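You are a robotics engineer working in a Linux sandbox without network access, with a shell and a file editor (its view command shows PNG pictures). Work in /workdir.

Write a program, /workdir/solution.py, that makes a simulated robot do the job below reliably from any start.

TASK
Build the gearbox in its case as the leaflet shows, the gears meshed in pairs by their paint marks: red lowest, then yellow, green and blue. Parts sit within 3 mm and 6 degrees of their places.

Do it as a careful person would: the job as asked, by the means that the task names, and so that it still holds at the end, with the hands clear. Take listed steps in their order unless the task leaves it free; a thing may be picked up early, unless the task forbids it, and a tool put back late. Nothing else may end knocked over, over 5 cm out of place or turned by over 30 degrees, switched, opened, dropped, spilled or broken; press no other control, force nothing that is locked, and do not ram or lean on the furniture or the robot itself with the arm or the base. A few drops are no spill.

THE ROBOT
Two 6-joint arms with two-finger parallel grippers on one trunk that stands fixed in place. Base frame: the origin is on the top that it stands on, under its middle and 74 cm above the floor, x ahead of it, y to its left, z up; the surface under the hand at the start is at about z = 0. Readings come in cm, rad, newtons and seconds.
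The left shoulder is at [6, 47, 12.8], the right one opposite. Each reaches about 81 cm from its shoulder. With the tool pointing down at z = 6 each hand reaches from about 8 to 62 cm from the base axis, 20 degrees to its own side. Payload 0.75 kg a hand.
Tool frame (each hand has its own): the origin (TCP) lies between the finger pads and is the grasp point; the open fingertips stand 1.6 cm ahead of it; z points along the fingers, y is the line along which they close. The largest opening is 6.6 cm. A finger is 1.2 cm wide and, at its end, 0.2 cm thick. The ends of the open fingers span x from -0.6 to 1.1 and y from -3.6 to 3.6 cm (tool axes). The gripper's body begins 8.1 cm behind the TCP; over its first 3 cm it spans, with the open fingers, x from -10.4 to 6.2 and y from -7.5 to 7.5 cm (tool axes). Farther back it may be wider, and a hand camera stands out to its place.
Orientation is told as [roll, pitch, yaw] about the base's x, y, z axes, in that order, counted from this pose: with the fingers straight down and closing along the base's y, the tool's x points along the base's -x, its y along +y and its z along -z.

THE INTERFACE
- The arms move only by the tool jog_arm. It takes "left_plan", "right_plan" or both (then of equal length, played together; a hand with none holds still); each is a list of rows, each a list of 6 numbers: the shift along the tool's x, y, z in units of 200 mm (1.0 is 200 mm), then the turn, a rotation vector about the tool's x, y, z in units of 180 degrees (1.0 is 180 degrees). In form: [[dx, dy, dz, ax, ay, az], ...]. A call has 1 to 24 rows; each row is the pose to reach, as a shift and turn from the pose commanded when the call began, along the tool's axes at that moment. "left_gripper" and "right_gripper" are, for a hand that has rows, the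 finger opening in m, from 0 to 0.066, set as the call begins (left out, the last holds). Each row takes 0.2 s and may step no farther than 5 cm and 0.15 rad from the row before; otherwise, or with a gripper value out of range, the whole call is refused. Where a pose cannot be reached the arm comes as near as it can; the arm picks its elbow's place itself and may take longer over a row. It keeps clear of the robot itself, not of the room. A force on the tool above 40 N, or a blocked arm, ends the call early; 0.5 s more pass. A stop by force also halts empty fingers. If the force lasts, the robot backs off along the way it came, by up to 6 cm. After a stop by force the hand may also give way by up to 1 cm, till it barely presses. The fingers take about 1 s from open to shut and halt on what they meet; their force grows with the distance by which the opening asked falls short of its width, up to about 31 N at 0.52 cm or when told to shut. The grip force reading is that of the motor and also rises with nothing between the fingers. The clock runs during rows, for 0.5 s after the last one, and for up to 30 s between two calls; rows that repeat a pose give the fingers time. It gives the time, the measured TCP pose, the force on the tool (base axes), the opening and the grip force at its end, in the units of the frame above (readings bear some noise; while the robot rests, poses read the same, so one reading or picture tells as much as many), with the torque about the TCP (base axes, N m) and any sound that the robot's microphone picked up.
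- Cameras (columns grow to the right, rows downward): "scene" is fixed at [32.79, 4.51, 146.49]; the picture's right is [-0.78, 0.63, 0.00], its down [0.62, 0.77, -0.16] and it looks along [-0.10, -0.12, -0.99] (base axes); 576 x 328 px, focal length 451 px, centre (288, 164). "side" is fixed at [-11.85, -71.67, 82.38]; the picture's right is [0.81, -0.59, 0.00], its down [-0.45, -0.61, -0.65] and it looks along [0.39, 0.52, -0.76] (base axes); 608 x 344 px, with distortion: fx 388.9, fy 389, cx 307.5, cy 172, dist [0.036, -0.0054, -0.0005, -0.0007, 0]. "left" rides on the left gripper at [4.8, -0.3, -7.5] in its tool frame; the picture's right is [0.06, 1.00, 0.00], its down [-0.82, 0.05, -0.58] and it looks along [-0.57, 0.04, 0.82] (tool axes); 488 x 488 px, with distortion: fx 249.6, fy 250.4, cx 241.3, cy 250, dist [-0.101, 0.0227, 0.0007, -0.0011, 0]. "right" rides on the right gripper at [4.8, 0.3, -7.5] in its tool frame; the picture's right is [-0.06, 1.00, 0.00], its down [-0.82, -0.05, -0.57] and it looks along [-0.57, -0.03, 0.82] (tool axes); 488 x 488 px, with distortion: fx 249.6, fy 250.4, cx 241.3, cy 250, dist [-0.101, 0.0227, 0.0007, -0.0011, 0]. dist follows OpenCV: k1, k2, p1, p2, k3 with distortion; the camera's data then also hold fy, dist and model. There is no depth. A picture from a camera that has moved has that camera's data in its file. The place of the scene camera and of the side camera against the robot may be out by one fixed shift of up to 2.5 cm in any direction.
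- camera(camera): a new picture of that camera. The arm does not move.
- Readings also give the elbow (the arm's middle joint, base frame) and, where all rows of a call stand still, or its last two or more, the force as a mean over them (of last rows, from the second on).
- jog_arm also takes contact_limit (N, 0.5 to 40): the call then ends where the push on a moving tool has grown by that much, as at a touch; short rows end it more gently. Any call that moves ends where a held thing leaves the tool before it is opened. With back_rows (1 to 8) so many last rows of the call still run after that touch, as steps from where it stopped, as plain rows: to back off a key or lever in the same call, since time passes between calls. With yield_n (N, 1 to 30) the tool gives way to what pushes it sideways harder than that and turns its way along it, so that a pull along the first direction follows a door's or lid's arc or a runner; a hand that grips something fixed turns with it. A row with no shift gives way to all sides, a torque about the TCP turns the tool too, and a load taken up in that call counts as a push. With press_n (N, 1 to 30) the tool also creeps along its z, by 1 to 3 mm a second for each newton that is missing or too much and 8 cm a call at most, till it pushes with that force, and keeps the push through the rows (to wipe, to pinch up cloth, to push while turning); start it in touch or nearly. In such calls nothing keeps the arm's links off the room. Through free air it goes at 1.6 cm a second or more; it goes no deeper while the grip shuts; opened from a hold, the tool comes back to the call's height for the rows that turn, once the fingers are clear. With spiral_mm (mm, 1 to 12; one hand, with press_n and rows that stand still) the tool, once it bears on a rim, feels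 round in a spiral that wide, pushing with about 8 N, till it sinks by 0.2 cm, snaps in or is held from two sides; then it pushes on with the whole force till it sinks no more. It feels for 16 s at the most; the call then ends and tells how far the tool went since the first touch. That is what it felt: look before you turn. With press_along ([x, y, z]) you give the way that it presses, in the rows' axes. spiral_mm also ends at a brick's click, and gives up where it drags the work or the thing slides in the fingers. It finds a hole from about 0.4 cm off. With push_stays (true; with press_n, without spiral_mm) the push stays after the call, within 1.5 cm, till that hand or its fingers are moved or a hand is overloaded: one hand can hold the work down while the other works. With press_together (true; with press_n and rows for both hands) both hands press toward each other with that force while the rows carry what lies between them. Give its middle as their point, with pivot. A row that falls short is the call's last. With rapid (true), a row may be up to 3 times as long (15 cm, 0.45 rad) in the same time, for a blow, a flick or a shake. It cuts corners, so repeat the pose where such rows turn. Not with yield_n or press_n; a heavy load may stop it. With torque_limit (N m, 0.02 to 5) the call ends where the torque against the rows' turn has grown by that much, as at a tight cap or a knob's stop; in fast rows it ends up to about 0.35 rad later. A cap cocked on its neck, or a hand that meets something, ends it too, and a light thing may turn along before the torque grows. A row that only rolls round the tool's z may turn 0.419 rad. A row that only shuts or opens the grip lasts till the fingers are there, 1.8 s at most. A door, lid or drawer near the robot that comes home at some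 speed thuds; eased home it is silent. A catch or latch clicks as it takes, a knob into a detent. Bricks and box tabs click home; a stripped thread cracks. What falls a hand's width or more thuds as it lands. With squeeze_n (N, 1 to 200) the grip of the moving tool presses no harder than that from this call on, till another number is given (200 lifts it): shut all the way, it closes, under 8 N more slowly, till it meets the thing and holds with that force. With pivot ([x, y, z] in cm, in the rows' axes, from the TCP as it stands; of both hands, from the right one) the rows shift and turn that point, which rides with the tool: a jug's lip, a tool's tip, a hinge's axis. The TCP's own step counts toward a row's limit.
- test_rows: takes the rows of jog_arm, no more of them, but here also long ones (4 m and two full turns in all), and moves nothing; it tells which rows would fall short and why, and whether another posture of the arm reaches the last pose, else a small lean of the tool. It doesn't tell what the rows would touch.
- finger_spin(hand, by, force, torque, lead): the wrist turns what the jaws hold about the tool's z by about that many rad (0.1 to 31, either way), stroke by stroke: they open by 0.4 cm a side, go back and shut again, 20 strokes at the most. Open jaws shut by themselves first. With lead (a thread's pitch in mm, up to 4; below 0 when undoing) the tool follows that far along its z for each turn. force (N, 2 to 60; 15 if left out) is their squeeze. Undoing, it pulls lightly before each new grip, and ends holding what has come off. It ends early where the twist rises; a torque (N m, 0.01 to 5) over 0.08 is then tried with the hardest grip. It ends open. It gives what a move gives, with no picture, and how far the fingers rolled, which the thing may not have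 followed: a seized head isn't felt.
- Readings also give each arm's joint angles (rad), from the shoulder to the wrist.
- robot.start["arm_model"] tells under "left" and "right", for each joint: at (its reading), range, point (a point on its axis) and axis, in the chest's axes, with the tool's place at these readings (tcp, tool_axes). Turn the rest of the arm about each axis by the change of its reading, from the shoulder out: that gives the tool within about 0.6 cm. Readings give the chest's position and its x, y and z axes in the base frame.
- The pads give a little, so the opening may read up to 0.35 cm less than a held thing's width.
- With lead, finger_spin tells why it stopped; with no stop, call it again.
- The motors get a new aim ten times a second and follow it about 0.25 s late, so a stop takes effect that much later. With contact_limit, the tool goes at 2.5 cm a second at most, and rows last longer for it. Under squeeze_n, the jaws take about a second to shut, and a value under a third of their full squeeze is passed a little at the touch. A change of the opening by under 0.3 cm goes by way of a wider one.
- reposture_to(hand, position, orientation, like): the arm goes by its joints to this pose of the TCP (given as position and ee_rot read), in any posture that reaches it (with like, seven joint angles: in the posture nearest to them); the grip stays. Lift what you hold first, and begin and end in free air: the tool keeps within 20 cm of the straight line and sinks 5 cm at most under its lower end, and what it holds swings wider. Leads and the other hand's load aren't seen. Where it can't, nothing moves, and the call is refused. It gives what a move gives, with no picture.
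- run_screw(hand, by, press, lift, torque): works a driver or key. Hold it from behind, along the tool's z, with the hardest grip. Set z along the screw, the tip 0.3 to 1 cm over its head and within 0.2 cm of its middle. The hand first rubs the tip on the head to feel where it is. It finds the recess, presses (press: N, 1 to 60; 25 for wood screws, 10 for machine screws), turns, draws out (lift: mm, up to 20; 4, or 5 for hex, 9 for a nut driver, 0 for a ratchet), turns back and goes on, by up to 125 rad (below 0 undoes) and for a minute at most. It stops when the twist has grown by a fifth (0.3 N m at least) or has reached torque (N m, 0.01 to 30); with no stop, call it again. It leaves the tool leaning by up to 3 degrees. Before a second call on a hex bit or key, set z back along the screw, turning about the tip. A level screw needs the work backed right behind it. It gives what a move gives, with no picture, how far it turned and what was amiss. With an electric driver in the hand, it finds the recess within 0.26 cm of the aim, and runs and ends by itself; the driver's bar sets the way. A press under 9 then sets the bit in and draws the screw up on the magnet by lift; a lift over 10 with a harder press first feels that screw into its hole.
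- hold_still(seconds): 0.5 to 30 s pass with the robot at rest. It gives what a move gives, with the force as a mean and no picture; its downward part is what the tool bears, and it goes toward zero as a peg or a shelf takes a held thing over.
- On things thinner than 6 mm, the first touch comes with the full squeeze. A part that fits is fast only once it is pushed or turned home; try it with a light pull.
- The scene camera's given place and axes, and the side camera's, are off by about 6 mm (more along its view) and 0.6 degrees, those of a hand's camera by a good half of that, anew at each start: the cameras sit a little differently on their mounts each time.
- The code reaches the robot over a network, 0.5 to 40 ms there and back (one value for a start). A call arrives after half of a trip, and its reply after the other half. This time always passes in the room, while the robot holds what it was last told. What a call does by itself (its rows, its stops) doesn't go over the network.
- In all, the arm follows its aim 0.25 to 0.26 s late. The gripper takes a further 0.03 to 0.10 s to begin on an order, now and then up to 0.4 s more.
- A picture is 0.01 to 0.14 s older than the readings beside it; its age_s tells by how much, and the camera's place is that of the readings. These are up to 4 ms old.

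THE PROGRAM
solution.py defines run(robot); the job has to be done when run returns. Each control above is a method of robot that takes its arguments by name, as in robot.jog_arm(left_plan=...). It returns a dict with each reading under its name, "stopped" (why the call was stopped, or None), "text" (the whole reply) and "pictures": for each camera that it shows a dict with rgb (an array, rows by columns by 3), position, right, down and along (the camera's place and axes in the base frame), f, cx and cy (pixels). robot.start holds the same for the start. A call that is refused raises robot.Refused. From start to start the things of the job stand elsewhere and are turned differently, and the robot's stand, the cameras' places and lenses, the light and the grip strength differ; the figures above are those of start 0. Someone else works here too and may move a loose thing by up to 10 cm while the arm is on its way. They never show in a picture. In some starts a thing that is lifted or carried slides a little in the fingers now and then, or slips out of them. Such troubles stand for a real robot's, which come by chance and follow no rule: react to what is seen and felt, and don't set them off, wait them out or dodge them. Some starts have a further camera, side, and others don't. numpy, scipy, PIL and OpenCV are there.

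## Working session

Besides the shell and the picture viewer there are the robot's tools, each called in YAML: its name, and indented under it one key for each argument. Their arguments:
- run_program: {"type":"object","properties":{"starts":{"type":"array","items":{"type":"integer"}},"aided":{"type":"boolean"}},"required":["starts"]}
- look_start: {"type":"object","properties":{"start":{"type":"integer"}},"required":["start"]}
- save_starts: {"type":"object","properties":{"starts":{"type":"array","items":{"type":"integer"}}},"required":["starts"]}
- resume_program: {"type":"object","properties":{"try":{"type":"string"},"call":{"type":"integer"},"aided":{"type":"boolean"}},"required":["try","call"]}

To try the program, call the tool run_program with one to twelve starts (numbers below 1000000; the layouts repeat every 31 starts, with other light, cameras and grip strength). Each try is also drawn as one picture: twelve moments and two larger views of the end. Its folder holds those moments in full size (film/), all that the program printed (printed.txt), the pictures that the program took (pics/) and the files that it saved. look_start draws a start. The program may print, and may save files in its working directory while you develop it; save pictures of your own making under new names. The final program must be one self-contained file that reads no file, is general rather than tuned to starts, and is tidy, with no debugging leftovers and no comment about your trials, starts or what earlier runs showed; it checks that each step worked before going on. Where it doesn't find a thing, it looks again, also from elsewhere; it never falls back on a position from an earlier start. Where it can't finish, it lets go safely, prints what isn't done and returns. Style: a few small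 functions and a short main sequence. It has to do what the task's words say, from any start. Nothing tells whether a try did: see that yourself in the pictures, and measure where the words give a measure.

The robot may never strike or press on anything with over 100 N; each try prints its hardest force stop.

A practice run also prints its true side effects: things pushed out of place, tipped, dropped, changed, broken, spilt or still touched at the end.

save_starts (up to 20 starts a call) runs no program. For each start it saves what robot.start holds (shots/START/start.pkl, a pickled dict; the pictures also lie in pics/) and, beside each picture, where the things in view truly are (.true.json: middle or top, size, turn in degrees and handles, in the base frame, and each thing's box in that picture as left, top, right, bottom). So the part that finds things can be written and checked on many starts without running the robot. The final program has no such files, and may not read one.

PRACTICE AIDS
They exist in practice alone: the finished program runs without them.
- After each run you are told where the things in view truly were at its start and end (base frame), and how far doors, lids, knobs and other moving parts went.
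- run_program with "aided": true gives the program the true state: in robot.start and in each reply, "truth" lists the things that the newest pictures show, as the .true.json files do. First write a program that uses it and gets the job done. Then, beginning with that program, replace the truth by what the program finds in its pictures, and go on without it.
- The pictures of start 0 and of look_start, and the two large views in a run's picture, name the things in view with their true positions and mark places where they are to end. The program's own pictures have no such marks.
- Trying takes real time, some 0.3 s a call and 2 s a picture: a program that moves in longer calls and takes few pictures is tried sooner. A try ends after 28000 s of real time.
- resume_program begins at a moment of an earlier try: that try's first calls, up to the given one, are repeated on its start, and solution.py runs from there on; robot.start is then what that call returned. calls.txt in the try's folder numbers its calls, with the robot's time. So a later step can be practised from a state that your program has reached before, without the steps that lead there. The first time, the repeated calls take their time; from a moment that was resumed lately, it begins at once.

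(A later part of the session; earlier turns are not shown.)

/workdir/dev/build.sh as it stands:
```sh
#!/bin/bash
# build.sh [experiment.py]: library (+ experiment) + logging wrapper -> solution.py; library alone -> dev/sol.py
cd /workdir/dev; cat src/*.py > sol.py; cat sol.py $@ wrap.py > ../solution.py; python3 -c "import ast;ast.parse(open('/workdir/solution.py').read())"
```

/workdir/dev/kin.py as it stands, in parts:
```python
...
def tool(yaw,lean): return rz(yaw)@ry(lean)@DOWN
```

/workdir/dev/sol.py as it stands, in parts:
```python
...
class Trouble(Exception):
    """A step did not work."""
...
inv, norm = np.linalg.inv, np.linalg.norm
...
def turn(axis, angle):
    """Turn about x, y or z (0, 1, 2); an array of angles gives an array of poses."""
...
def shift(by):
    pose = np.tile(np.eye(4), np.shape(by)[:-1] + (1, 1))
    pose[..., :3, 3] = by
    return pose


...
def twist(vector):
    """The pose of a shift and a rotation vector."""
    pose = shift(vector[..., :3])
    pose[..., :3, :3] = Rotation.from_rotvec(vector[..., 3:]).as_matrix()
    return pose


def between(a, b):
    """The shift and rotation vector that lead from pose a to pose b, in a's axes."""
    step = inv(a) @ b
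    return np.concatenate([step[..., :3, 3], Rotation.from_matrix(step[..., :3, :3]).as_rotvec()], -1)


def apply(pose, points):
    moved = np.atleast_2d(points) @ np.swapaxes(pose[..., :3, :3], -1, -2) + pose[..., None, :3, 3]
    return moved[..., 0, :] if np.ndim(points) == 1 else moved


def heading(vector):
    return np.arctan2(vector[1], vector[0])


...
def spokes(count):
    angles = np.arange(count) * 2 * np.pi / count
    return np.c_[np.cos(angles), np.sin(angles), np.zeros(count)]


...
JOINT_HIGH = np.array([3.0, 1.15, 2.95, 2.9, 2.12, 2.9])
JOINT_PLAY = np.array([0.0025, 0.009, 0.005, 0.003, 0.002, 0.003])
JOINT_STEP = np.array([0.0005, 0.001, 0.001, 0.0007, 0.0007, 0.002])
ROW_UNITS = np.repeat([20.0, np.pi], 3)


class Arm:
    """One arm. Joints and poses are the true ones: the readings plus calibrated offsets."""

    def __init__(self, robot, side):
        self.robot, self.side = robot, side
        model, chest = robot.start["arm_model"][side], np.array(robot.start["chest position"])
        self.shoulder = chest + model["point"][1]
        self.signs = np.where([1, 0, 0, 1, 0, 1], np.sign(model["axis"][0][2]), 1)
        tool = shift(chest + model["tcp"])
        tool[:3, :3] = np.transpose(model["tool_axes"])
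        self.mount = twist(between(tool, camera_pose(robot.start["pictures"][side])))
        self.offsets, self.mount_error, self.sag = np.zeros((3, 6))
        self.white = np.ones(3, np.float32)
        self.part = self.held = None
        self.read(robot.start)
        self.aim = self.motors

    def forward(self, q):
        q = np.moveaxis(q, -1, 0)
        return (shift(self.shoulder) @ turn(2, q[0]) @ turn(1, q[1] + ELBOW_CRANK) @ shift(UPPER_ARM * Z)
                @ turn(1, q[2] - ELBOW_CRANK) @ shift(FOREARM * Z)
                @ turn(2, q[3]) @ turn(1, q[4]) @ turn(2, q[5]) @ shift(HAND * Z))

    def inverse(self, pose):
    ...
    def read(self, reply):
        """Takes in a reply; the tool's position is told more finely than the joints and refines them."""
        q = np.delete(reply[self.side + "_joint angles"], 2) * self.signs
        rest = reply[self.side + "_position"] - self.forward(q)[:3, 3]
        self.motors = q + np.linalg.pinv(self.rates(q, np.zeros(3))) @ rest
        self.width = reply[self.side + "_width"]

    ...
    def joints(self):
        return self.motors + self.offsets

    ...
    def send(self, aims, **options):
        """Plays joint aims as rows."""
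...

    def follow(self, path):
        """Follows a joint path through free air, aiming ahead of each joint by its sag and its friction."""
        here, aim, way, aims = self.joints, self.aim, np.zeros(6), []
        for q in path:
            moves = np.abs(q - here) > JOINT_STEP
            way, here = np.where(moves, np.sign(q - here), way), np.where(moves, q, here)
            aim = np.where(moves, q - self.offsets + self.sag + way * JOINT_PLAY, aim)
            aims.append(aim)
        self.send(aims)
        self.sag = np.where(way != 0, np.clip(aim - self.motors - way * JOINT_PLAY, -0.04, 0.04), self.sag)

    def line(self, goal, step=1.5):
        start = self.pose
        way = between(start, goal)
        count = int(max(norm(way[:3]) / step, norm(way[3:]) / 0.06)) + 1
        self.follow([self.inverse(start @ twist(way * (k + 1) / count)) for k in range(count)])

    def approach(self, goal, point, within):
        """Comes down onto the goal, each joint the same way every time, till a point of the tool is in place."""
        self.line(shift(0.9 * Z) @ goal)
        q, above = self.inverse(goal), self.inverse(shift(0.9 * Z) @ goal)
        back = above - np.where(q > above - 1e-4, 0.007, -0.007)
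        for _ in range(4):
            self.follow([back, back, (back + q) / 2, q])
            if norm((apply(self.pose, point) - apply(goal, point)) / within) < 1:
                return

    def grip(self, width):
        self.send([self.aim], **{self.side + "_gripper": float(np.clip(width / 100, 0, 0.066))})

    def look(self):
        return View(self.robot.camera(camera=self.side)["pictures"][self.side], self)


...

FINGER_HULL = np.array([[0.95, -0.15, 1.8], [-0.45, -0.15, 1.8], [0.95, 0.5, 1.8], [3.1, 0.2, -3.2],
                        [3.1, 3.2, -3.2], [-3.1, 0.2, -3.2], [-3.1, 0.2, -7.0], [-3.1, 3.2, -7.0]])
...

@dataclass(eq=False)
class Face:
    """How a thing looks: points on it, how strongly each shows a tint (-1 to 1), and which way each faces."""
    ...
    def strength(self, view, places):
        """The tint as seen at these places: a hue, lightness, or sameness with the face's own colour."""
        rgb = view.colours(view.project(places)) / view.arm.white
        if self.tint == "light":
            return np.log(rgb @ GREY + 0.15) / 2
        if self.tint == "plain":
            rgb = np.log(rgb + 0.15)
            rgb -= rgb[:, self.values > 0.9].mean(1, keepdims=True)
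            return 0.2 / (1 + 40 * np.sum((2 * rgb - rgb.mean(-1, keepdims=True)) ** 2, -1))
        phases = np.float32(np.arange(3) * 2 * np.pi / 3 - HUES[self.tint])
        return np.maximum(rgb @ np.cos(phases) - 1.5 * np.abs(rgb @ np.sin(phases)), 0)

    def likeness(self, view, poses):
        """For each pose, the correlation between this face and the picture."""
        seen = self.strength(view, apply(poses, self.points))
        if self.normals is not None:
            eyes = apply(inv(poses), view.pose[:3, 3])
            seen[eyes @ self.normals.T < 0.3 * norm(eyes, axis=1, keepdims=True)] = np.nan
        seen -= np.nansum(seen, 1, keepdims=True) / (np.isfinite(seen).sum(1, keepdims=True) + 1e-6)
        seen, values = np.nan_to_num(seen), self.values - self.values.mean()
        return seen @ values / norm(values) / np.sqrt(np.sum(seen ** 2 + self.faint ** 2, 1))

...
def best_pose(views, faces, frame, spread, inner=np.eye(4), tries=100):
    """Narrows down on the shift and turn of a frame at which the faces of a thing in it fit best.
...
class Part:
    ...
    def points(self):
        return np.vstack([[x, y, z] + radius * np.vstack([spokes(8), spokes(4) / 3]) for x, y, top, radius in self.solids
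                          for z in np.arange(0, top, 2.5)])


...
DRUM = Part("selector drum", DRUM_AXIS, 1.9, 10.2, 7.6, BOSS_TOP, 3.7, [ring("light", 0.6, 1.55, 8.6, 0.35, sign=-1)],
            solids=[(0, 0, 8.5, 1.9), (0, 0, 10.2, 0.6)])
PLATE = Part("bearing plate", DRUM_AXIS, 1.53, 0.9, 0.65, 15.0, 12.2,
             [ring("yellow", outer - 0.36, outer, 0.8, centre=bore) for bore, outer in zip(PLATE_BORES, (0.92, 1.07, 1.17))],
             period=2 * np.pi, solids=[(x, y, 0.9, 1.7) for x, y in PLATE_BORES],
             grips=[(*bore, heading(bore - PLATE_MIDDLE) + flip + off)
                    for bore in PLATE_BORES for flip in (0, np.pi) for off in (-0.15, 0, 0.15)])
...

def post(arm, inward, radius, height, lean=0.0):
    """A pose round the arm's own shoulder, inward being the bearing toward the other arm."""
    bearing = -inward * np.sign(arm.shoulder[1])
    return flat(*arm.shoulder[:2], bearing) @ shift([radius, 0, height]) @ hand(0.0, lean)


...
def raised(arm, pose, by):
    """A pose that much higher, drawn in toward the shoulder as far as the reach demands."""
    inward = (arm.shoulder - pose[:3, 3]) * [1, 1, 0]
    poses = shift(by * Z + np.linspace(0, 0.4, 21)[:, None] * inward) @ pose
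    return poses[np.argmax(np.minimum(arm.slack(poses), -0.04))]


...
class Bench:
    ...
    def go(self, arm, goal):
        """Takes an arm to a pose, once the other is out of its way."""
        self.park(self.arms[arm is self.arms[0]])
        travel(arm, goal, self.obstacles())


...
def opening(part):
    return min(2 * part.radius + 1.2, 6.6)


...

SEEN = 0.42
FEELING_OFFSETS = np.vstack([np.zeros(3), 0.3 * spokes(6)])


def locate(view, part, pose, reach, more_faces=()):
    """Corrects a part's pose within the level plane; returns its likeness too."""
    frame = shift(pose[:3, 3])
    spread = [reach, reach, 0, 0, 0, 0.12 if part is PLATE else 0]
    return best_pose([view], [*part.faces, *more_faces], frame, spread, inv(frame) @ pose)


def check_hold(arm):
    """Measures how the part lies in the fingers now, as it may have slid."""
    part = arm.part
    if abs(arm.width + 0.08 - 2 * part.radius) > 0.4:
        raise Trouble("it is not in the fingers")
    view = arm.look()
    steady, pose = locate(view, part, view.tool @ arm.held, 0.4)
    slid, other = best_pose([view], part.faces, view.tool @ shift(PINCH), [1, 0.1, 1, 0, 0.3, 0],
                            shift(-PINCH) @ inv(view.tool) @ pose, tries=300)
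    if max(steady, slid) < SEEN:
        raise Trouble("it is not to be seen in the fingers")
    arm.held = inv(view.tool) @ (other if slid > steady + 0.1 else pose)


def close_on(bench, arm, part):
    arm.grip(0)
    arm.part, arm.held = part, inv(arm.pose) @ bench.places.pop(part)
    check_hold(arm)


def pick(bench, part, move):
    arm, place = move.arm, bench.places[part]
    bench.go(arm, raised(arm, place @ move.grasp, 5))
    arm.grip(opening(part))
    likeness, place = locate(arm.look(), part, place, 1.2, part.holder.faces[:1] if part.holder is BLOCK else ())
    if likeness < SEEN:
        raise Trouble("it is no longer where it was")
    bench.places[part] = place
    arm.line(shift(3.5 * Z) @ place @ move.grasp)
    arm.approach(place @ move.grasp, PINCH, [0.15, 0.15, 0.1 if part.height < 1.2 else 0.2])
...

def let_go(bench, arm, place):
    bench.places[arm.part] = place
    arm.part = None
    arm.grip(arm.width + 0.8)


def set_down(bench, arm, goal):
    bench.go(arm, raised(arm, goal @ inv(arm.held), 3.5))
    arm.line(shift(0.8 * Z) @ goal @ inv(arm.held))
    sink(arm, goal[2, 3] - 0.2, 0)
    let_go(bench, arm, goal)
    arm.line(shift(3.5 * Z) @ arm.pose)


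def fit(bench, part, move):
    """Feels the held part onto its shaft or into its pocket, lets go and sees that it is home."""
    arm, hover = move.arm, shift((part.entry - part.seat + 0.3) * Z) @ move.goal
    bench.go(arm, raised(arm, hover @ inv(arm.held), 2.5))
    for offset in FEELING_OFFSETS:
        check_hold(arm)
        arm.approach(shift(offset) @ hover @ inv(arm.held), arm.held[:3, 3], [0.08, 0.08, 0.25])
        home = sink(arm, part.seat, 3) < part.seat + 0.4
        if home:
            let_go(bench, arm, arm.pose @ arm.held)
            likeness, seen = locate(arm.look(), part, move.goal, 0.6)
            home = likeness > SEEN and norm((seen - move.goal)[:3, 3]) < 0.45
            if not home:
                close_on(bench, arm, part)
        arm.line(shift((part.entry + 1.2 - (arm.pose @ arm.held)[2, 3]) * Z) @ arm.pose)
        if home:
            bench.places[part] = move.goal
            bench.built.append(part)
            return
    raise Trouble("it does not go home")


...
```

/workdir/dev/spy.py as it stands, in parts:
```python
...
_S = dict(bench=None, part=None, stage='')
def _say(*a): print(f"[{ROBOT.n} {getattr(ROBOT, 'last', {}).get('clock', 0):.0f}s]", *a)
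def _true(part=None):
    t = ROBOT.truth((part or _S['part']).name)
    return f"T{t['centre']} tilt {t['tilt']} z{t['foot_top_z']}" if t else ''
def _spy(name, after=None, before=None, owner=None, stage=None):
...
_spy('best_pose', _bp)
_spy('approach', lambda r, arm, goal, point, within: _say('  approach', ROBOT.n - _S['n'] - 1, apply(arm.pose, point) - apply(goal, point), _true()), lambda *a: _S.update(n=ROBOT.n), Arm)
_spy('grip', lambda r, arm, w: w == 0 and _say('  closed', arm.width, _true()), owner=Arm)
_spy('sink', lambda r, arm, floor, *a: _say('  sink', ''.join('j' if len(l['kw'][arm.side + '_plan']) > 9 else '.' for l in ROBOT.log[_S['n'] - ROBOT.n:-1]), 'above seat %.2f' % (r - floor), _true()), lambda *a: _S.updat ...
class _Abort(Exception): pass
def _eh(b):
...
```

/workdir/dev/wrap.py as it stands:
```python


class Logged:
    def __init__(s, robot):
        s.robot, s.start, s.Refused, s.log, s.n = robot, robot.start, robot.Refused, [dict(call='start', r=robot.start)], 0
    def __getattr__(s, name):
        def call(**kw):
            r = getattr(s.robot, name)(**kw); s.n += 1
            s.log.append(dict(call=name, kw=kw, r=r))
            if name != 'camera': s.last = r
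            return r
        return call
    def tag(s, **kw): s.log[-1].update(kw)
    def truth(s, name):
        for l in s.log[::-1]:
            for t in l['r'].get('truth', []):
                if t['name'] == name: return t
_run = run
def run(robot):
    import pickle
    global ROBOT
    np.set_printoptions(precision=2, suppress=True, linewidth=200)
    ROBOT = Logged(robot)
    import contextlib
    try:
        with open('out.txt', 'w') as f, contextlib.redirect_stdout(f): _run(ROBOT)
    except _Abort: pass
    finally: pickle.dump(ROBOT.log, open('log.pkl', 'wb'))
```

View /workdir/pics/a.png

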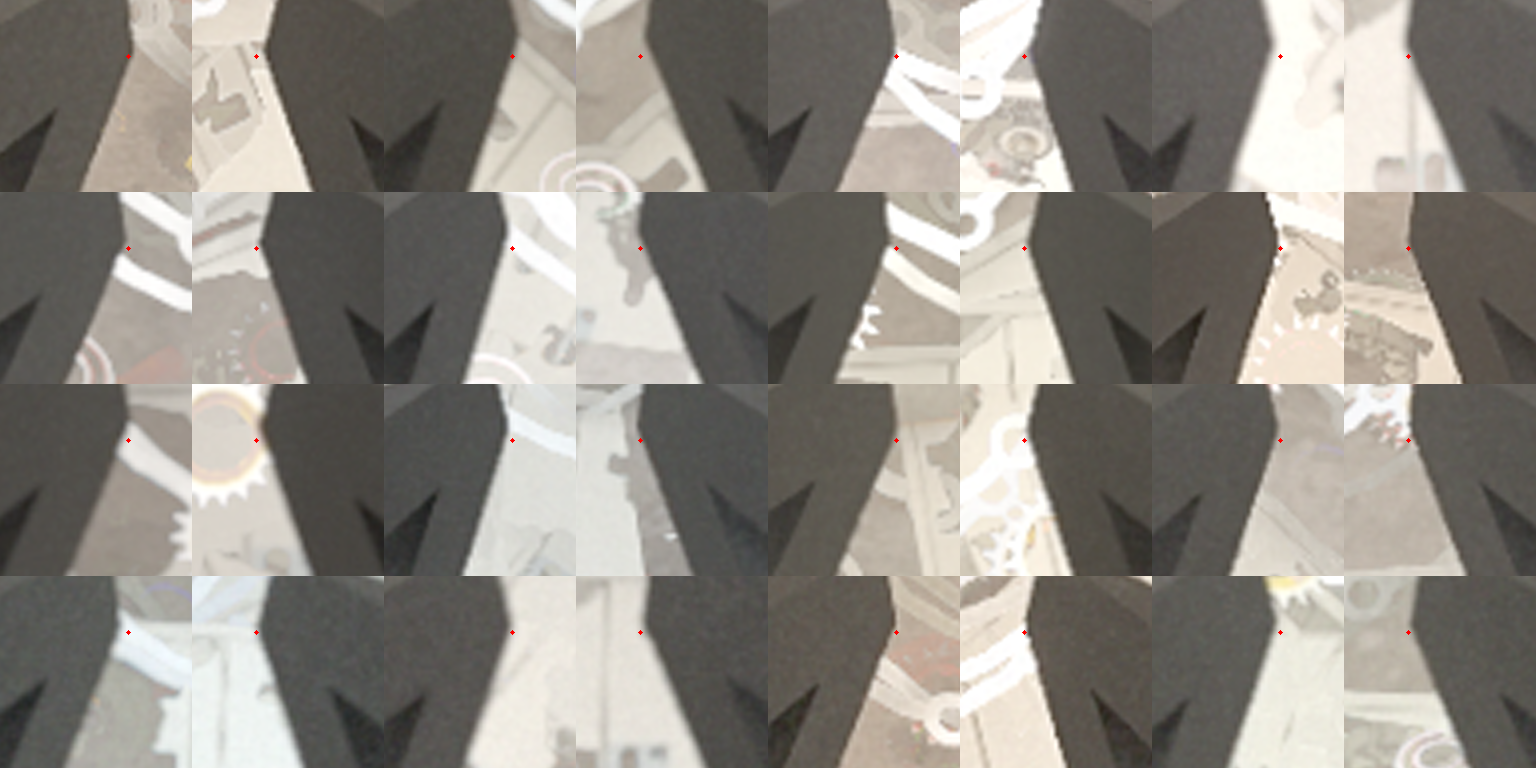

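```bash
cd /workdir/dev; cat > ed.py <<'E'
def sub(f,old,new,count=1):
    p='/workdir/dev/'+f if '/' in f or not f[0].isdigit() else [x for x in __import__('glob').glob(f'/workdir/dev/src/{f}*')][0]
    s=open(p).read(); assert old in s,(f,old); open(p,'w').write(s.replace(old,new,count))
def span(f,a,b,new):
    p='/workdir/dev/'+f if '/' in f or not f[0].isdigit() else [x for x in __import__('glob').glob(f'/workdir/dev/src/{f}*')][0]
    s=open(p).read(); i=s.index(a); j=s.index(b,i) if b else len(s); open(p,'w').write(s[:i]+new+s[j:])
E
python3 - <<'E'
from ed import *
span('20','JOINT_PLAY','ROW_UNITS','')
sub('20','ROW_UNITS = np.repeat([20.0, np.pi], 3)','''ROW_UNITS = np.repeat([20.0, np.pi], 3)
PINCH = np.array([0.25, 0, 1.1])


def hand(yaw, lean):
    """The tool pointing down, turned by yaw and leaning toward its own camera's side."""
    return turn(2, yaw) @ turn(1, np.pi + lean)''')
span('60','PINCH = ','def post','\n\n')
sub('20','''        self.offsets, self.mount_error, self.sag = np.zeros((3, 6))
''','''        self.offsets, self.mount_error = np.zeros((2, 6))
        self.sag = np.array([0, -0.01, -0.012, 0, 0, 0])
''')
sub('20','''        self.aim = self.motors

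''','''        drooping = self.forward(self.motors + self.sag)
        self.aim = self.inverse(shift(drooping[:3, 3]) @ hand(heading(-drooping[:3, 0]), 0.0))

''')
span('20','    def follow','    def grip','''    def follow(self, path):
        self.send(path - self.offsets + self.sag)

    def line(self, goal, step=1.5):
        way = between(self.pose, goal)
        count = int(max(norm(way[:3]) / step, norm(way[3:]) / 0.06)) + 1
        self.follow(self.inverse(self.pose @ twist(np.linspace(0, way, count + 1)[1:])))

    def stir(self, aim, width=0.5, swing=0.0):
        """Moves the aim while circling and twisting ever less, which frees the joints of their friction."""
        share = np.arange(1, 9) / 8
        circling = width * np.minimum(2 - 2 * share, 1) * np.exp(8j * np.pi / 3 * share)
        poses = self.forward(self.aim + np.minimum(2 * share, 1)[:, None] * (aim - self.aim))
        centres = shift(apply(poses, PINCH))
        moves = shift(np.c_[circling.real, circling.imag, 0 * share]) @ turn(2, swing * np.sin(2 * np.pi * share))
        self.send(self.inverse(centres @ moves @ inv(centres) @ poses))

    def settle(self, goal, point=PINCH, within=0.12):
        """Stirs the tool to the goal till a point of it is in place, and so learns the arm's sag."""
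        self.line(shift(0.3 * Z) @ goal)
        for _ in range(4):
            self.stir(self.inverse(goal) - self.offsets + self.sag)
            self.sag = np.clip(self.aim - self.motors, -0.04, 0.04)
            if norm((apply(self.pose, point) - apply(goal, point)) * [1, 1, 0.7]) < within:
                return

''')
span('80','SEEN = ','def let_go','''SEEN = 0.42
FEELING_OFFSETS = np.vstack([np.zeros(3), 0.3 * spokes(6)])


def locate(view, part, pose, reach, tilt=0.0):
    """Corrects a part's pose across the line of sight and, from its apparent size, along it; also gives its likeness."""
    mark = apply(pose, part.faces[0].points.mean(0))
    if part.height > 5:
        frame, spread = shift(mark), [reach, reach, 0, 0, 0, 0]
    else:
        sight = inv(view.tool)[:3, :3] @ (mark - view.pose[:3, 3])
        frame = shift(mark - view.tool[:3, 3]) @ view.tool @ turn(1, np.arctan2(sight[0], sight[2]))
        spread = [reach, reach, 0.8, 0, tilt, 0]
    if part is PLATE:
        pose = best_pose([view], part.faces, shift(mark), [reach, reach, 0, 0, 0, 0.12], shift(-mark) @ pose)[1]
        spread[:2] = 0.1, 0.1
    return best_pose([view], part.faces, frame, spread, inv(frame) @ pose, tries=200)


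def check_hold(arm):
    """Measures how the part lies in the fingers now, as it may have slid."""
    part = arm.part
    if abs(arm.width + 0.08 - 2 * part.radius) > 0.4:
        raise Trouble("it is not in the fingers")
    view = arm.look()
    if part.height > 5:
        arm.held[1, 3] = 0
        return
    level, pose = locate(view, part, view.tool @ arm.held, 0.6)
    tilted, other = locate(view, part, pose, 0.15, 0.3)
    if max(level, tilted) < SEEN:
        raise Trouble("it is not to be seen in the fingers")
    arm.held = inv(view.tool) @ (other if tilted > level + 0.05 else pose)


def close_on(bench, arm, part):
    arm.grip(0)
    arm.part, arm.held = part, inv(arm.pose) @ bench.places.pop(part)
    check_hold(arm)


def pick(bench, part, move):
    """Comes down on the part in steps, seeing after each that it is still there, and lifts it."""
    arm = move.arm
    bench.go(arm, raised(arm, bench.places[part] @ move.grasp, 5))
    arm.grip(opening(part))
    for above in (part.height - part.pinch + 1.0, 0, None):
        likeness, bench.places[part] = locate(arm.look(), part, bench.places[part], 0.8)
        if likeness < SEEN:
            raise Trouble("it is no longer where it was")
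        if above is not None:
            arm.settle(shift(above * Z) @ bench.places[part] @ move.grasp, within=0.25 if above else 0.12)
    close_on(bench, arm, part)
    arm.line(shift(3.5 * Z) @ arm.pose, 0.9)


def sink(arm, goal, patience):
    """Lowers the held part, stirring and twisting it where it catches; returns how far above the goal it stays."""
    foot, stuck = (arm.pose @ arm.held)[:3, 3], 0
    top = foot[2]
    while foot[2] > goal[2] + 0.12 and stuck <= patience:
        entering = foot[2] > top - 1.0
        aimed = (arm.forward(arm.aim + arm.offsets - arm.sag) @ arm.held)[2, 3]
        target = max(foot[2] - (0.5 + 0.1 * stuck if entering or stuck else 1.1), goal[2] - 0.4)
        step = np.r_[np.clip(goal - foot, -0.3, 0.3)[:2] * 0.7 * entering, target - aimed]
        swing = (0.02 if arm.part is PLATE else 0.1) * stuck
        arm.stir(arm.inverse(shift(step) @ arm.forward(arm.aim + arm.offsets)) - arm.offsets, 0.5 + 0.1 * stuck, swing)
        before, foot = foot, (arm.pose @ arm.held)[:3, 3]
        stuck = stuck + 1 if foot[2] > before[2] - 0.15 else 0
    arm.follow(arm.joints[None])
    return foot[2] - goal[2]


''')
sub('80','sink(arm, goal[2, 3] - 0.2, 0)','sink(arm, goal[:3, 3] - 0.3 * Z, 0)')
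span('80','        arm.approach(shift(offset)','        if home:','''        arm.settle(shift(offset) @ hover @ inv(arm.held), arm.held[:3, 3])
        home = sink(arm, move.goal[:3, 3] + offset, 3) < 0.45
''')
sub('80','part.seat + 0.3) * Z','part.seat + 0.45) * Z')
sub('70','min(2 * part.radius + 1.2, 6.6)','min(2 * part.radius + (2.2 if part.holder or part is DRUM else 1.2), 6.6)')
sub('30','[[0.95, -0.15, 1.8], [-0.45, -0.15, 1.8]','[[0.95, -0.08, 1.8], [-0.45, -0.08, 1.8]')
sub('45','rgb -= rgb[:, self.values > 0.9].mean(1, keepdims=True)','rgb -= known_mean(rgb[:, self.values > 0.9])')
sub('45','seen -= np.nansum(seen, 1, keepdims=True) / (np.isfinite(seen).sum(1, keepdims=True) + 1e-6)\n        seen, values = np.nan_to_num(seen),','seen, values = np.nan_to_num(seen - known_mean(seen)),')
sub('45','''@dataclass(eq=False)
class Face''','''def known_mean(values):
    return np.nansum(values, 1, keepdims=True) / (np.isfinite(values).sum(1, keepdims=True, dtype=np.float32) + 1e-6)


@dataclass(eq=False)
class Face''')
span('spy.py',"_spy('approach'","_spy('grip'","""_spy('settle', lambda r, arm, goal, point=PINCH, within=0: _say('  settle', ROBOT.n - _S['n'] - 1, apply(arm.pose, point) - apply(goal, point), _true()), lambda *a, **k: _S.update(n=ROBOT.n), Arm)
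_spy('stir', lambda r, arm, *a: arm.part and _S.setdefault('zs', []).append((arm.pose @ arm.held)[2, 3]), owner=Arm)
""")
span('spy.py',"_spy('sink'","class _Abort","""_spy('sink', lambda r, arm, goal, *a: _say('  sink', np.array(_S['zs']) - goal[2], _true()), lambda *a: _S.update(zs=[]))
""")
E
./build.sh spy.py; cat dry.py | head -60
```

```text
"""Dry run of the handling with ideal arms and perfect sight."""
import sys; sys.path.insert(0,'/workdir')
import fake, pickle, numpy as np, solution as S
for r in sys.argv[1:]:
    n=int(r.split('start')[1]); P,lf=pickle.load(open(f'/tmp/w/found_{r}.pkl','rb')); _,case=pickle.load(open(f'/tmp/w/cal_{r}.pkl','rb'))
    def calibrate(b): S._S['bench']=b; b.case=case; b.fixtures+=[S.wall(case)]
    S.calibrate=calibrate; S.find_leaflet=lambda *a:(1,lf); S.find_parts=lambda v,parts,*a:{p:P[p.name] for p in parts if p.name in P}
    S.best_pose=lambda views,faces,frame,spread,inner=np.eye(4),tries=0:(0.9,frame@inner)
    class F(fake.Fake):
        def jog_arm(s,**kw):
            for k in ('left_gripper','right_gripper'):
                if kw.get(k)==0: kw[k]=S._S['part'].radius/50
            return dict(super().jog_arm(**kw),stopped=None,text='')
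    f=F(n); S.run(f); print(r,round(f.t),S.ROBOT.n,*[l for l in open('out.txt') if l[0] not in '[ ' or 'RELAY' in l][-4:],end='')
```

```bash
cd /tmp/w; PYTHONPATH=$PYTHONPATH:/workdir/dev python3 /workdir/dev/dry.py 013_start8; head -30 out.txt
```

```text
013_start8 736 523 The gearbox is built.
[60 58s] stock; off: []
[60 58s] ===== small ball bearing T[21.4, 43.8, 0.6] tilt 0 z[0.0, 1.1]
[60 58s] plan left lean 0.3 roll -2.1 cost 0.5 home
[67 70s]   settle 2 [ 0.  0. -0.] T[21.4, 43.8, 0.6] tilt 0 z[0.0, 1.1]
[70 73s]   settle 1 [-0.    0.02 -0.01] T[21.4, 43.8, 0.6] tilt 0 z[0.0, 1.1]
[72 73s]   closed 3.5000000000000004 T[21.4, 43.8, 0.6] tilt 0 z[0.0, 1.1]
[80 86s]   settle 2 [-0.  0.  0.] T[21.4, 43.8, 0.6] tilt 0 z[0.0, 1.1]
[83 91s]   sink [0.52 0.02] T[21.4, 43.8, 0.6] tilt 0 z[0.0, 1.1]
[86 92s] DONE sbb T[21.4, 43.8, 0.6] tilt 0 z[0.0, 1.1]
[86 92s] ===== large ball bearing T[48.5, -47.3, 0.6] tilt 0 z[0.0, 1.1]
[86 92s] plan right lean -0.1 roll -0.5 cost 0.2 home
[93 105s]   settle 2 [ 0. -0. -0.] T[48.5, -47.3, 0.6] tilt 0 z[0.0, 1.1]
[96 108s]   settle 1 [-0.   -0.03 -0.01] T[48.5, -47.3, 0.6] tilt 0 z[0.0, 1.1]
[98 109s]   closed 4.0 T[48.5, -47.3, 0.6] tilt 0 z[0.0, 1.1]
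[106 122s]   settle 2 [-0.   -0.01  0.  ] T[48.5, -47.3, 0.6] tilt 0 z[0.0, 1.1]
[109 127s]   sink [0.52 0.02] T[48.5, -47.3, 0.6] tilt 0 z[0.0, 1.1]
[112 129s] DONE lbb T[48.5, -47.3, 0.6] tilt 0 z[0.0, 1.1]
[112 129s] ===== output shaft T[51.7, -12.8, 6.4] tilt 0 z[0.4, 12.4]
[112 129s] plan right lean -0.3 roll 0.0 cost 0.2 home
[117 135s]   settle 1 [ 0.1  -0.02  0.11] T[51.7, -12.8, 6.4] tilt 0 z[0.4, 12.4]
[120 138s]   settle 1 [ 0.02 -0.01 -0.01] T[51.7, -12.8, 6.4] tilt 0 z[0.4, 12.4]
[122 139s]   closed 1.7000000000000002 T[51.7, -12.8, 6.4] tilt 0 z[0.4, 12.4]
[129 148s]   settle 2 [-0. -0. -0.] T[51.7, -12.8, 6.4] tilt 0 z[0.4, 12.4]
[136 161s]   sink [ 3.35  2.85  2.35  1.25  0.15 -0.4 ] T[51.7, -12.8, 6.4] tilt 0 z[0.4, 12.4]
[139 163s] DONE os T[51.7, -12.8, 6.4] tilt 0 z[0.4, 12.4]
[139 163s] ===== input shaft T[50.9, 11.5, 7.0] tilt 0 z[0.4, 13.6]
[139 163s] plan left lean -0.3 roll 0.2 cost 0.4 home
[145 174s]   settle 1 [0.02 0.05 0.05] T[50.9, 11.5, 7.0] tilt 0 z[0.4, 13.6]
[148 177s]   settle 1 [ 0.03 -0.   -0.  ] T[50.9, 11.5, 7.0] tilt 0 z[0.4, 13.6]
[150 178s]   closed 1.5 T[50.9, 11.5, 7.0] tilt 0 z[0.4, 13.6]
```

run_program:
  starts: [32,38,39,45,47,50]
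  aided: true

```text
start 32: the program ran to its end; ended at 559 s after 359 calls; force stops 0; side effects: none; picture: runs/017_start32/film.png
truly, at the start (base frame, cm): small ball bearing middle [30.7, 28.1, 0.6], turned -133.0 degrees; input shaft middle [46.7, 26.8, 7.0], turned -99.0 degrees; red marked input gear middle [21.8, 10.3, 0.9], turned -119.0 degrees; yellow marked input gear middle [12.5, 27.6, 0.9], turned -95.0 degrees; green marked input gear middle [38.9, 34.0, 0.9], turned -79.0 degrees; blue marked input gear middle [28.0, 35.2, 0.9], turned 171.0 degrees; small shaft washer middle [28.0, 46.3, 1.5], turned -97.0 degrees; large ball bearing middle [54.3, -35.4, 0.6], turned -167.0 degrees; output shaft middle [49.1, -18.9, 6.4], turned -88.0 degrees; red marked output gear middle [27.0, -28.1, 0.9], turned -165.0 degrees; yellow marked output gear middle [39.7, -26.2, 0.9], turned 67.0 degrees; green marked output gear middle [20.7, -4.2, 0.9], turned 16.0 degrees; blue marked output gear middle [43.1, -10.6, 0.9], turned -54.0 degrees; large shaft washer middle [28.7, -36.9, 1.5], turned -60.0 degrees; selector drum middle [21.4, 3.5, 5.1], turned 124.0 degrees; bearing plate middle [46.5, -46.7, 0.5], turned 1.0 degrees
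truly, at the end (base frame, cm): small ball bearing middle [37.0, 7.2, 4.7], turned 109.0 degrees; input shaft middle [46.7, 26.8, 7.0], turned -99.0 degrees; red marked input gear middle [21.8, 10.3, 0.9], turned -119.0 degrees; yellow marked input gear middle [12.5, 27.6, 0.9], turned -95.0 degrees; green marked input gear middle [38.9, 34.0, 0.9], turned -79.0 degrees; blue marked input gear middle [28.0, 35.2, 0.9], turned 171.0 degrees; small shaft washer middle [28.0, 46.3, 1.5], turned -97.0 degrees; large ball bearing middle [37.0, 2.8, 4.7], turned -118.0 degrees; output shaft middle [21.0, -17.7, 0.9], turned 53.0 degrees; red marked output gear middle [27.0, -28.1, 0.9], turned -165.0 degrees; yellow marked output gear middle [39.7, -26.2, 0.9], turned 67.0 degrees; green marked output gear middle [20.7, -4.2, 0.9], turned 16.0 degrees; blue marked output gear middle [43.1, -10.6, 0.9], turned -54.0 degrees; large shaft washer middle [28.7, -36.9, 1.5], turned -60.0 degrees; selector drum middle [21.4, 3.5, 5.1], turned 124.0 degrees; bearing plate middle [46.5, -46.7, 0.5], turned 1.0 degrees

start 38: the program ran to its end; ended at 481 s after 308 calls; force stops 0; side effects: gb input bearing is still touched; picture: runs/017_start38/film.png
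truly, at the start (base frame, cm): small ball bearing middle [17.7, 11.6, 0.6], turned -25.0 degrees; input shaft middle [45.9, 17.6, 7.0], turned -81.0 degrees; red marked input gear middle [24.5, 10.7, 0.9], turned -50.0 degrees; yellow marked input gear middle [32.1, 27.6, 0.9], turned -69.0 degrees; green marked input gear middle [43.1, 28.7, 0.9], turned -2.0 degrees; blue marked input gear middle [22.2, 35.6, 0.9], turned -171.0 degrees; small shaft washer middle [32.3, 41.0, 1.5], turned -71.0 degrees; large ball bearing middle [56.3, -28.3, 0.6], turned 170.0 degrees; output shaft middle [51.0, -18.2, 6.4], turned -87.0 degrees; red marked output gear middle [17.0, -14.8, 0.9], turned 132.0 degrees; yellow marked output gear middle [25.5, -26.7, 0.9], turned 138.0 degrees; green marked output gear middle [25.3, -2.8, 0.9], turned 128.0 degrees; blue marked output gear middle [40.0, -17.3, 0.9], turned 132.0 degrees; large shaft washer middle [33.3, -30.2, 1.5], turned -88.0 degrees; selector drum middle [11.2, 34.7, 5.1], turned -155.0 degrees; bearing plate middle [35.2, -47.3, 0.5], turned 87.0 degrees
truly, at the end (base frame, cm): small ball bearing middle [37.0, 7.2, 4.8], turned 97.0 degrees; input shaft middle [45.9, 17.6, 7.0], turned -81.0 degrees; red marked input gear middle [24.5, 10.7, 0.9], turned -50.0 degrees; yellow marked input gear middle [32.1, 27.6, 0.9], turned -69.0 degrees; green marked input gear middle [43.1, 28.7, 0.9], turned -2.0 degrees; blue marked input gear middle [22.2, 35.6, 0.9], turned -171.0 degrees; small shaft washer middle [32.3, 41.0, 1.5], turned -71.0 degrees; large ball bearing middle [56.3, -28.3, 0.6], turned 170.0 degrees; output shaft middle [51.0, -18.2, 6.4], turned -87.0 degrees; red marked output gear middle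 [17.0, -14.8, 0.9], turned 132.0 degrees; yellow marked output gear middle [25.5, -26.7, 0.9], turned 138.0 degrees; green marked output gear middle [25.3, -2.8, 0.9], turned 128.0 degrees; blue marked output gear middle [40.0, -17.3, 0.9], turned 132.0 degrees; large shaft washer middle [33.3, -30.2, 1.5], turned -88.0 degrees; selector drum middle [11.2, 34.7, 5.1], turned -155.0 degrees; bearing plate middle [35.2, -47.3, 0.5], turned 87.0 degrees

start 39: the program ran to its end; ended at 495 s after 315 calls; force stops 0; side effects: gb input bearing is still touched; picture: runs/017_start39/film.png
truly, at the start (base frame, cm): small ball bearing middle [21.4, 43.8, 0.6], turned 94.0 degrees; input shaft middle [50.9, 11.5, 7.0], turned -87.0 degrees; red marked input gear middle [39.2, 20.3, 0.9], turned -34.0 degrees; yellow marked input gear middle [34.2, 10.2, 0.9], turned 62.0 degrees; green marked input gear middle [35.1, 31.1, 0.9], turned 86.0 degrees; blue marked input gear middle [24.6, 30.0, 0.9], turned 147.0 degrees; small shaft washer middle [45.7, 40.3, 1.5], turned -90.0 degrees; large ball bearing middle [48.5, -47.3, 0.6], turned -146.0 degrees; output shaft middle [51.7, -12.8, 6.4], turned -109.0 degrees; red marked output gear middle [22.1, -34.6, 0.9], turned 88.0 degrees; yellow marked output gear middle [46.5, -25.2, 0.9], turned -55.0 degrees; green marked output gear middle [14.4, -11.2, 0.9], turned -32.0 degrees; blue marked output gear middle [37.9, -15.9, 0.9], turned 87.0 degrees; large shaft washer middle [30.3, -31.9, 1.5], turned -78.0 degrees; selector drum middle [16.5, 7.8, 5.1], turned -124.0 degrees; bearing plate middle [58.7, -26.3, 0.5], turned 22.0 degrees
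truly, at the end (base frame, cm): small ball bearing middle [42.0, 2.1, 5.0], turned -91.0 degrees; input shaft middle [50.9, 11.5, 7.0], turned -87.0 degrees; red marked input gear middle [39.2, 20.3, 0.9], turned -34.0 degrees; yellow marked input gear middle [34.2, 10.2, 0.9], turned 62.0 degrees; green marked input gear middle [35.1, 31.1, 0.9], turned 86.0 degrees; blue marked input gear middle [24.6, 30.0, 0.9], turned 147.0 degrees; small shaft washer middle [45.7, 40.3, 1.5], turned -90.0 degrees; large ball bearing middle [48.5, -47.3, 0.6], turned -146.0 degrees; output shaft middle [51.7, -12.8, 6.4], turned -109.0 degrees; red marked output gear middle [22.1, -34.6, 0.9], turned 88.0 degrees; yellow marked output gear middle [46.5, -25.2, 0.9], turned -55.0 degrees; green marked output gear middle [14.4, -11.2, 0.9], turned -32.0 degrees; blue marked output gear middle [37.9, -15.9, 0.9], turned 87.0 degrees; large shaft washer middle [30.3, -31.9, 1.5], turned -78.0 degrees; selector drum middle [16.5, 7.8, 5.1], turned -124.0 degrees; bearing plate middle [58.7, -26.3, 0.5], turned 22.0 degrees

start 45: the program ran to its end; ended at 488 s after 309 calls; force stops 0; side effects: gb input bearing is still touched; picture: runs/017_start45/film.png
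truly, at the start (base frame, cm): small ball bearing middle [57.9, 25.5, 0.6], turned -37.0 degrees; input shaft middle [49.3, 1.5, 7.0], turned -99.0 degrees; red marked input gear middle [35.2, 4.4, 0.9], turned -67.0 degrees; yellow marked input gear middle [26.5, -1.0, 0.9], turned -126.0 degrees; green marked input gear middle [37.8, 17.7, 0.9], turned 46.0 degrees; blue marked input gear middle [23.7, 16.3, 0.9], turned -68.0 degrees; small shaft washer middle [40.3, 26.3, 1.5], turned -88.0 degrees; large ball bearing middle [26.8, -56.1, 0.6], turned -45.0 degrees; output shaft middle [50.7, -32.2, 6.4], turned -97.0 degrees; red marked output gear middle [14.6, -29.0, 0.9], turned 104.0 degrees; yellow marked output gear middle [30.9, -33.8, 0.9], turned 73.0 degrees; green marked output gear middle [20.1, -15.7, 0.9], turned -49.0 degrees; blue marked output gear middle [38.8, -25.5, 0.9], turned -79.0 degrees; large shaft washer middle [37.7, -49.3, 1.5], turned -91.0 degrees; selector drum middle [36.3, 36.9, 5.1], turned -14.0 degrees; bearing plate middle [52.9, -45.2, 0.5], turned -179.0 degrees
truly, at the end (base frame, cm): small ball bearing middle [37.0, -7.8, 4.8], turned -17.0 degrees; input shaft middle [49.3, 1.5, 7.0], turned -99.0 degrees; red marked input gear middle [35.2, 4.4, 0.9], turned -67.0 degrees; yellow marked input gear middle [26.5, -1.0, 0.9], turned -126.0 degrees; green marked input gear middle [37.8, 17.7, 0.9], turned 46.0 degrees; blue marked input gear middle [23.7, 16.3, 0.9], turned -68.0 degrees; small shaft washer middle [40.3, 26.3, 1.5], turned -88.0 degrees; large ball bearing middle [26.8, -56.1, 0.6], turned -45.0 degrees; output shaft middle [50.7, -32.2, 6.4], turned -97.0 degrees; red marked output gear middle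 [14.6, -29.0, 0.9], turned 104.0 degrees; yellow marked output gear middle [30.9, -33.8, 0.9], turned 73.0 degrees; green marked output gear middle [20.1, -15.7, 0.9], turned -49.0 degrees; blue marked output gear middle [38.8, -25.5, 0.9], turned -79.0 degrees; large shaft washer middle [37.7, -49.3, 1.5], turned -91.0 degrees; selector drum middle [36.3, 36.9, 5.1], turned -14.0 degrees; bearing plate middle [52.9, -45.2, 0.5], turned -179.0 degrees

start 47: the program ran to its end; ended at 469 s after 309 calls; force stops 0; side effects: gb output bearing is still touched; picture: runs/017_start47/film.png
truly, at the start (base frame, cm): small ball bearing middle [34.7, 28.0, 0.6], turned -174.0 degrees; input shaft middle [51.3, 12.3, 7.0], turned -79.0 degrees; red marked input gear middle [31.5, 12.9, 0.9], turned -100.0 degrees; yellow marked input gear middle [17.1, 11.3, 0.9], turned -48.0 degrees; green marked input gear middle [36.8, 21.0, 0.9], turned 82.0 degrees; blue marked input gear middle [21.2, 27.0, 0.9], turned 59.0 degrees; small shaft washer middle [48.2, 42.2, 1.5], turned -93.0 degrees; large ball bearing middle [35.0, -36.4, 0.6], turned -49.0 degrees; output shaft middle [53.8, -19.9, 6.4], turned -68.0 degrees; red marked output gear middle [15.9, -20.1, 0.9], turned -58.0 degrees; yellow marked output gear middle [42.0, -27.7, 0.9], turned -145.0 degrees; green marked output gear middle [25.2, -12.2, 0.9], turned 99.0 degrees; blue marked output gear middle [42.4, -18.9, 0.9], turned 30.0 degrees; large shaft washer middle [48.0, -41.7, 1.5], turned -77.0 degrees; selector drum middle [66.7, 27.5, 5.1], turned 59.0 degrees; bearing plate middle [59.4, -34.2, 0.5], turned 104.0 degrees
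truly, at the end (base frame, cm): small ball bearing middle [42.0, 2.2, 4.7], turned 166.0 degrees; input shaft middle [51.3, 12.3, 7.0], turned -79.0 degrees; red marked input gear middle [31.5, 12.9, 0.9], turned -100.0 degrees; yellow marked input gear middle [17.1, 11.3, 0.9], turned -48.0 degrees; green marked input gear middle [36.8, 21.0, 0.9], turned 82.0 degrees; blue marked input gear middle [21.2, 27.0, 0.9], turned 59.0 degrees; small shaft washer middle [48.2, 42.2, 1.5], turned -93.0 degrees; large ball bearing middle [42.0, -2.2, 5.1], turned 30.0 degrees; output shaft middle [53.8, -19.9, 6.4], turned -68.0 degrees; red marked output gear middle [15.9, -20.1, 0.9], turned -58.0 degrees; yellow marked output gear middle [42.0, -27.7, 0.9], turned -145.0 degrees; green marked output gear middle [25.2, -12.2, 0.9], turned 99.0 degrees; blue marked output gear middle [42.4, -18.9, 0.9], turned 30.0 degrees; large shaft washer middle [48.0, -41.7, 1.5], turned -77.0 degrees; selector drum middle [66.7, 27.5, 5.1], turned 59.0 degrees; bearing plate middle [59.4, -34.2, 0.5], turned 104.0 degrees

start 50: the program ran to its end; ended at 488 s after 318 calls; force stops 0; side effects: none; picture: runs/017_start50/film.png
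truly, at the start (base frame, cm): small ball bearing middle [12.6, 15.7, 0.6], turned 20.0 degrees; input shaft middle [40.0, 21.8, 7.0], turned -127.0 degrees; red marked input gear middle [39.5, 11.7, 0.9], turned -84.0 degrees; yellow marked input gear middle [19.3, 3.4, 0.9], turned 3.0 degrees; green marked input gear middle [23.6, 24.7, 0.9], turned 120.0 degrees; blue marked input gear middle [14.8, 29.2, 0.9], turned 38.0 degrees; small shaft washer middle [31.5, 37.1, 1.5], turned -126.0 degrees; large ball bearing middle [35.7, -29.7, 0.6], turned -176.0 degrees; output shaft middle [39.0, -18.8, 6.4], turned -108.0 degrees; red marked output gear middle [12.0, -28.6, 0.9], turned 150.0 degrees; yellow marked output gear middle [55.1, -31.7, 0.9], turned -105.0 degrees; green marked output gear middle [22.4, -21.7, 0.9], turned -107.0 degrees; blue marked output gear middle [44.5, -30.8, 0.9], turned 114.0 degrees; large shaft washer middle [27.6, -39.9, 1.5], turned -79.0 degrees; selector drum middle [53.5, 31.7, 5.1], turned 66.0 degrees; bearing plate middle [15.5, -9.0, 0.5], turned 18.0 degrees
truly, at the end (base frame, cm): small ball bearing middle [32.0, 2.2, 4.7], turned 9.0 degrees; input shaft middle [40.0, 21.8, 7.0], turned -127.0 degrees; red marked input gear middle [39.5, 11.7, 0.9], turned -84.0 degrees; yellow marked input gear middle [19.3, 3.4, 0.9], turned 3.0 degrees; green marked input gear middle [23.6, 24.7, 0.9], turned 120.0 degrees; blue marked input gear middle [14.8, 29.2, 0.9], turned 38.0 degrees; small shaft washer middle [31.5, 37.1, 1.5], turned -126.0 degrees; large ball bearing middle [30.7, -19.2, 0.6], turned -149.0 degrees; output shaft middle [39.0, -18.8, 6.4], turned -108.0 degrees; red marked output gear middle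 [12.0, -28.6, 0.9], turned 150.0 degrees; yellow marked output gear middle [55.1, -31.7, 0.9], turned -105.0 degrees; green marked output gear middle [22.4, -21.7, 0.9], turned -107.0 degrees; blue marked output gear middle [44.5, -30.8, 0.9], turned 114.0 degrees; large shaft washer middle [27.6, -39.9, 1.5], turned -79.0 degrees; selector drum middle [53.5, 31.7, 5.1], turned 66.0 degrees; bearing plate middle [15.5, -9.0, 0.5], turned 18.0 degrees
```

```bash
cd /workdir/runs; sed -n 5,28p 017_start38/out.txt | cut -c1-130; for s in 39 45 47 50; do echo == $s; grep -E "sink|^The|DONE" -A1 017_start$s/out.txt | grep -v "^--" | cut -c1-130 | head -10; done; echo; grep -A36 "= output shaft" 017_start32/out.txt | cut -c1-130
```

```text
[98 128s] plan left lean -0.0 roll -0.6 cost 0.1 home
      see hover 0.97 [ 0.06  0.02 -0.25]
[104 170s]   settle 1 [ 0.1  -0.22  0.05] T[17.7, 11.6, 0.6] tilt 0 z[0.0, 1.1]
      see hover 0.97 [0.02 0.02 0.15]
[107 173s]   settle 1 [-0.02 -0.03  0.02] T[17.7, 11.6, 0.6] tilt 0 z[0.0, 1.1]
      see hover 0.97 [ 0.   -0.02 -0.03]
[109 174s]   closed 3.35 T[17.7, 11.6, 0.6] tilt 0 z[0.0, 1.1]
      see closed 0.93 [-0.03 -0.    0.01]
      see closed 0.94 [ 0.   -0.    0.09 -0.02]
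      see fit 0.9 [ 0.   -0.01  0.03]
      see fit 0.9 [-0.    0.01  0.03 -0.01]
[116 184s]   settle 2 [-0.08 -0.01 -0.  ] T[36.9, 7.2, 5.6] tilt 0 z[5.1, 6.2]
The small ball bearing: a move was refused (row 1 steps farther than a row can; nothing moved).
[128 210s]   sink [1.23 0.85 0.48 0.37] T[15.9, 8.8, 0.6] tilt 0 z[0.0, 1.1]
[189 268s] stock; off: []
[189 268s] plan left lean -0.0 roll -0.0 cost 0.1 home
      see hover 0.97 [ 0.17 -0.08 -0.18]
[195 311s]   settle 1 [ 0.11 -0.16  0.07] T[15.9, 8.8, 0.6] tilt 0 z[0.0, 1.1]
      see hover 0.97 [-0.02  0.01 -0.01]
[200 318s]   settle 3 [-0.09 -0.03 -0.06] T[15.9, 8.8, 0.6] tilt 0 z[0.0, 1.1]
      see hover 0.97 [0.02 0.   0.04]
[202 319s]   closed 3.37 T[15.8, 8.8, 0.6] tilt 0 z[0.0, 1.1]
      see closed 0.95 [-0.   -0.09  0.05]
      see closed 0.95 [-0.    0.01  0.04 -0.02]
== 39
The small ball bearing: a move was refused (row 1 steps farther than a row can; nothing moved).
[133 220s]   sink [1.32 1.08 0.82 0.51 0.33 0.32] T[25.6, 21.9, 0.6] tilt 0 z[0.0, 1.1]
[194 280s] stock; off: []
The small ball bearing: a move was refused (row 1 steps farther than a row can; nothing moved).
[225 363s]   sink [1.81] T[15.7, 20.8, 2.1] tilt 8 z[1.3, 3.0]
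[287 424s] stock; off: []
The small ball bearing: a move was refused (row 1 steps farther than a row can; nothing moved).
== 45
The small ball bearing: a move was refused (row 1 steps farther than a row can; nothing moved).
[129 216s]   sink [1.72 1.59] T[14.3, 20.8, 2.1] tilt 3 z[1.4, 2.7]
[190 276s] stock; off: []
The small ball bearing: a move was refused (row 1 steps farther than a row can; nothing moved).
[221 360s]   sink [1.48 1.27 1.14] T[12.0, 12.0, 1.3] tilt 1 z[0.7, 1.9]
[282 420s] stock; off: []
The small ball bearing: a move was refused (row 1 steps farther than a row can; nothing moved).
== 47
[124 197s]   sink [0.4  0.13 0.09] T[42.0, 2.2, 4.7] tilt 1 z[4.1, 5.3]
      see fit 0.97 [-0.02  0.   -0.09]
[127 199s] DONE sbb T[42.0, 2.2, 4.7] tilt 0 z[4.1, 5.2]
[127 199s] ===== large ball bearing T[35.0, -36.4, 0.6] tilt 0 z[0.0, 1.1]
The large ball bearing: it is no longer where it was.
[191 263s] stock; off: []
The large ball bearing: a move was refused (row 1 steps farther than a row can; nothing moved).
[221 342s]   sink [1.07 0.81 0.24 0.24] T[18.9, -2.0, 0.6] tilt 0 z[0.0, 1.1]
[283 402s] stock; off: []
The large ball bearing: a move was refused (row 1 steps farther than a row can; nothing moved).
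== 50
The small ball bearing: a move was refused (row 1 steps farther than a row can; nothing moved).
[130 213s]   sink [2.07] T[15.0, 12.8, 2.2] tilt 1 z[1.6, 2.8]
[191 272s] stock; off: []
[213 334s]   sink [0.63 0.09] T[32.0, 2.2, 4.7] tilt 0 z[4.1, 5.2]
      see fit 0.97 [ 0.02 -0.05 -0.15]
[216 336s] DONE sbb T[32.0, 2.2, 4.7] tilt 0 z[4.1, 5.2]
[216 336s] ===== large ball bearing T[35.7, -29.7, 0.6] tilt 0 z[0.0, 1.1]
The large ball bearing: a move was refused (row 1 steps farther than a row can; nothing moved).
[247 390s]   sink [1.61 1.53] T[25.2, -16.8, 1.8] tilt 2 z[1.1, 2.4]
[309 449s] stock; off: []

[248 391s] ===== output shaft T[49.1, -18.9, 6.4] tilt 0 z[0.4, 12.4]
[248 391s] plan right lean -0.3 roll -0.0 cost 0.3 home
      see hover 0.82 [-0.16 -0.09]
[253 398s]   settle 1 [ 0.12 -0.09 -0.15] T[49.1, -18.9, 6.4] tilt 0 z[0.4, 12.4]
      see hover 0.81 [ 0.07 -0.04]
[256 402s]   settle 1 [-0.04  0.06  0.07] T[49.1, -18.9, 6.4] tilt 0 z[0.4, 12.4]
      see hover 0.83 [0.16 0.09]
[258 403s]   closed 1.62 T[49.1, -18.8, 6.4] tilt 1 z[0.4, 12.4]
[267 417s]   settle 4 [0.02 0.05 0.24] T[37.0, 2.8, 12.0] tilt 3 z[5.9, 18.0]
The output shaft: a move was refused (row 1 steps farther than a row can; nothing moved).
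[281 448s]   sink [1.49 1.27 1.   0.66 0.18 0.19] T[16.4, -14.4, 6.0] tilt 9 z[-0.1, 12.1]
[344 511s] stock; off: [('os', array([ 47.9 , -18.65,   0.4 ]))]
[344 511s] plan right lean -0.3 roll -0.0 cost 0.3 home
      see hover 0.51 [ 0.71 -0.84]
[350 550s]   settle 2 [-0.01  0.12  0.01] T[21.0, -17.7, 0.9] tilt 90 z[-0.3, 2.0]
      see hover 0.53 [-0.12 -0.62]
[355 558s]   settle 3 [ 0.05 -0.02 -0.05] T[21.0, -17.7, 0.9] tilt 90 z[-0.3, 2.0]
      see hover 0.68 [1.09 0.17]
[357 559s]   closed 0.0 T[21.0, -17.7, 0.9] tilt 90 z[-0.3, 2.0]
The output shaft: it is not in the fingers.
```

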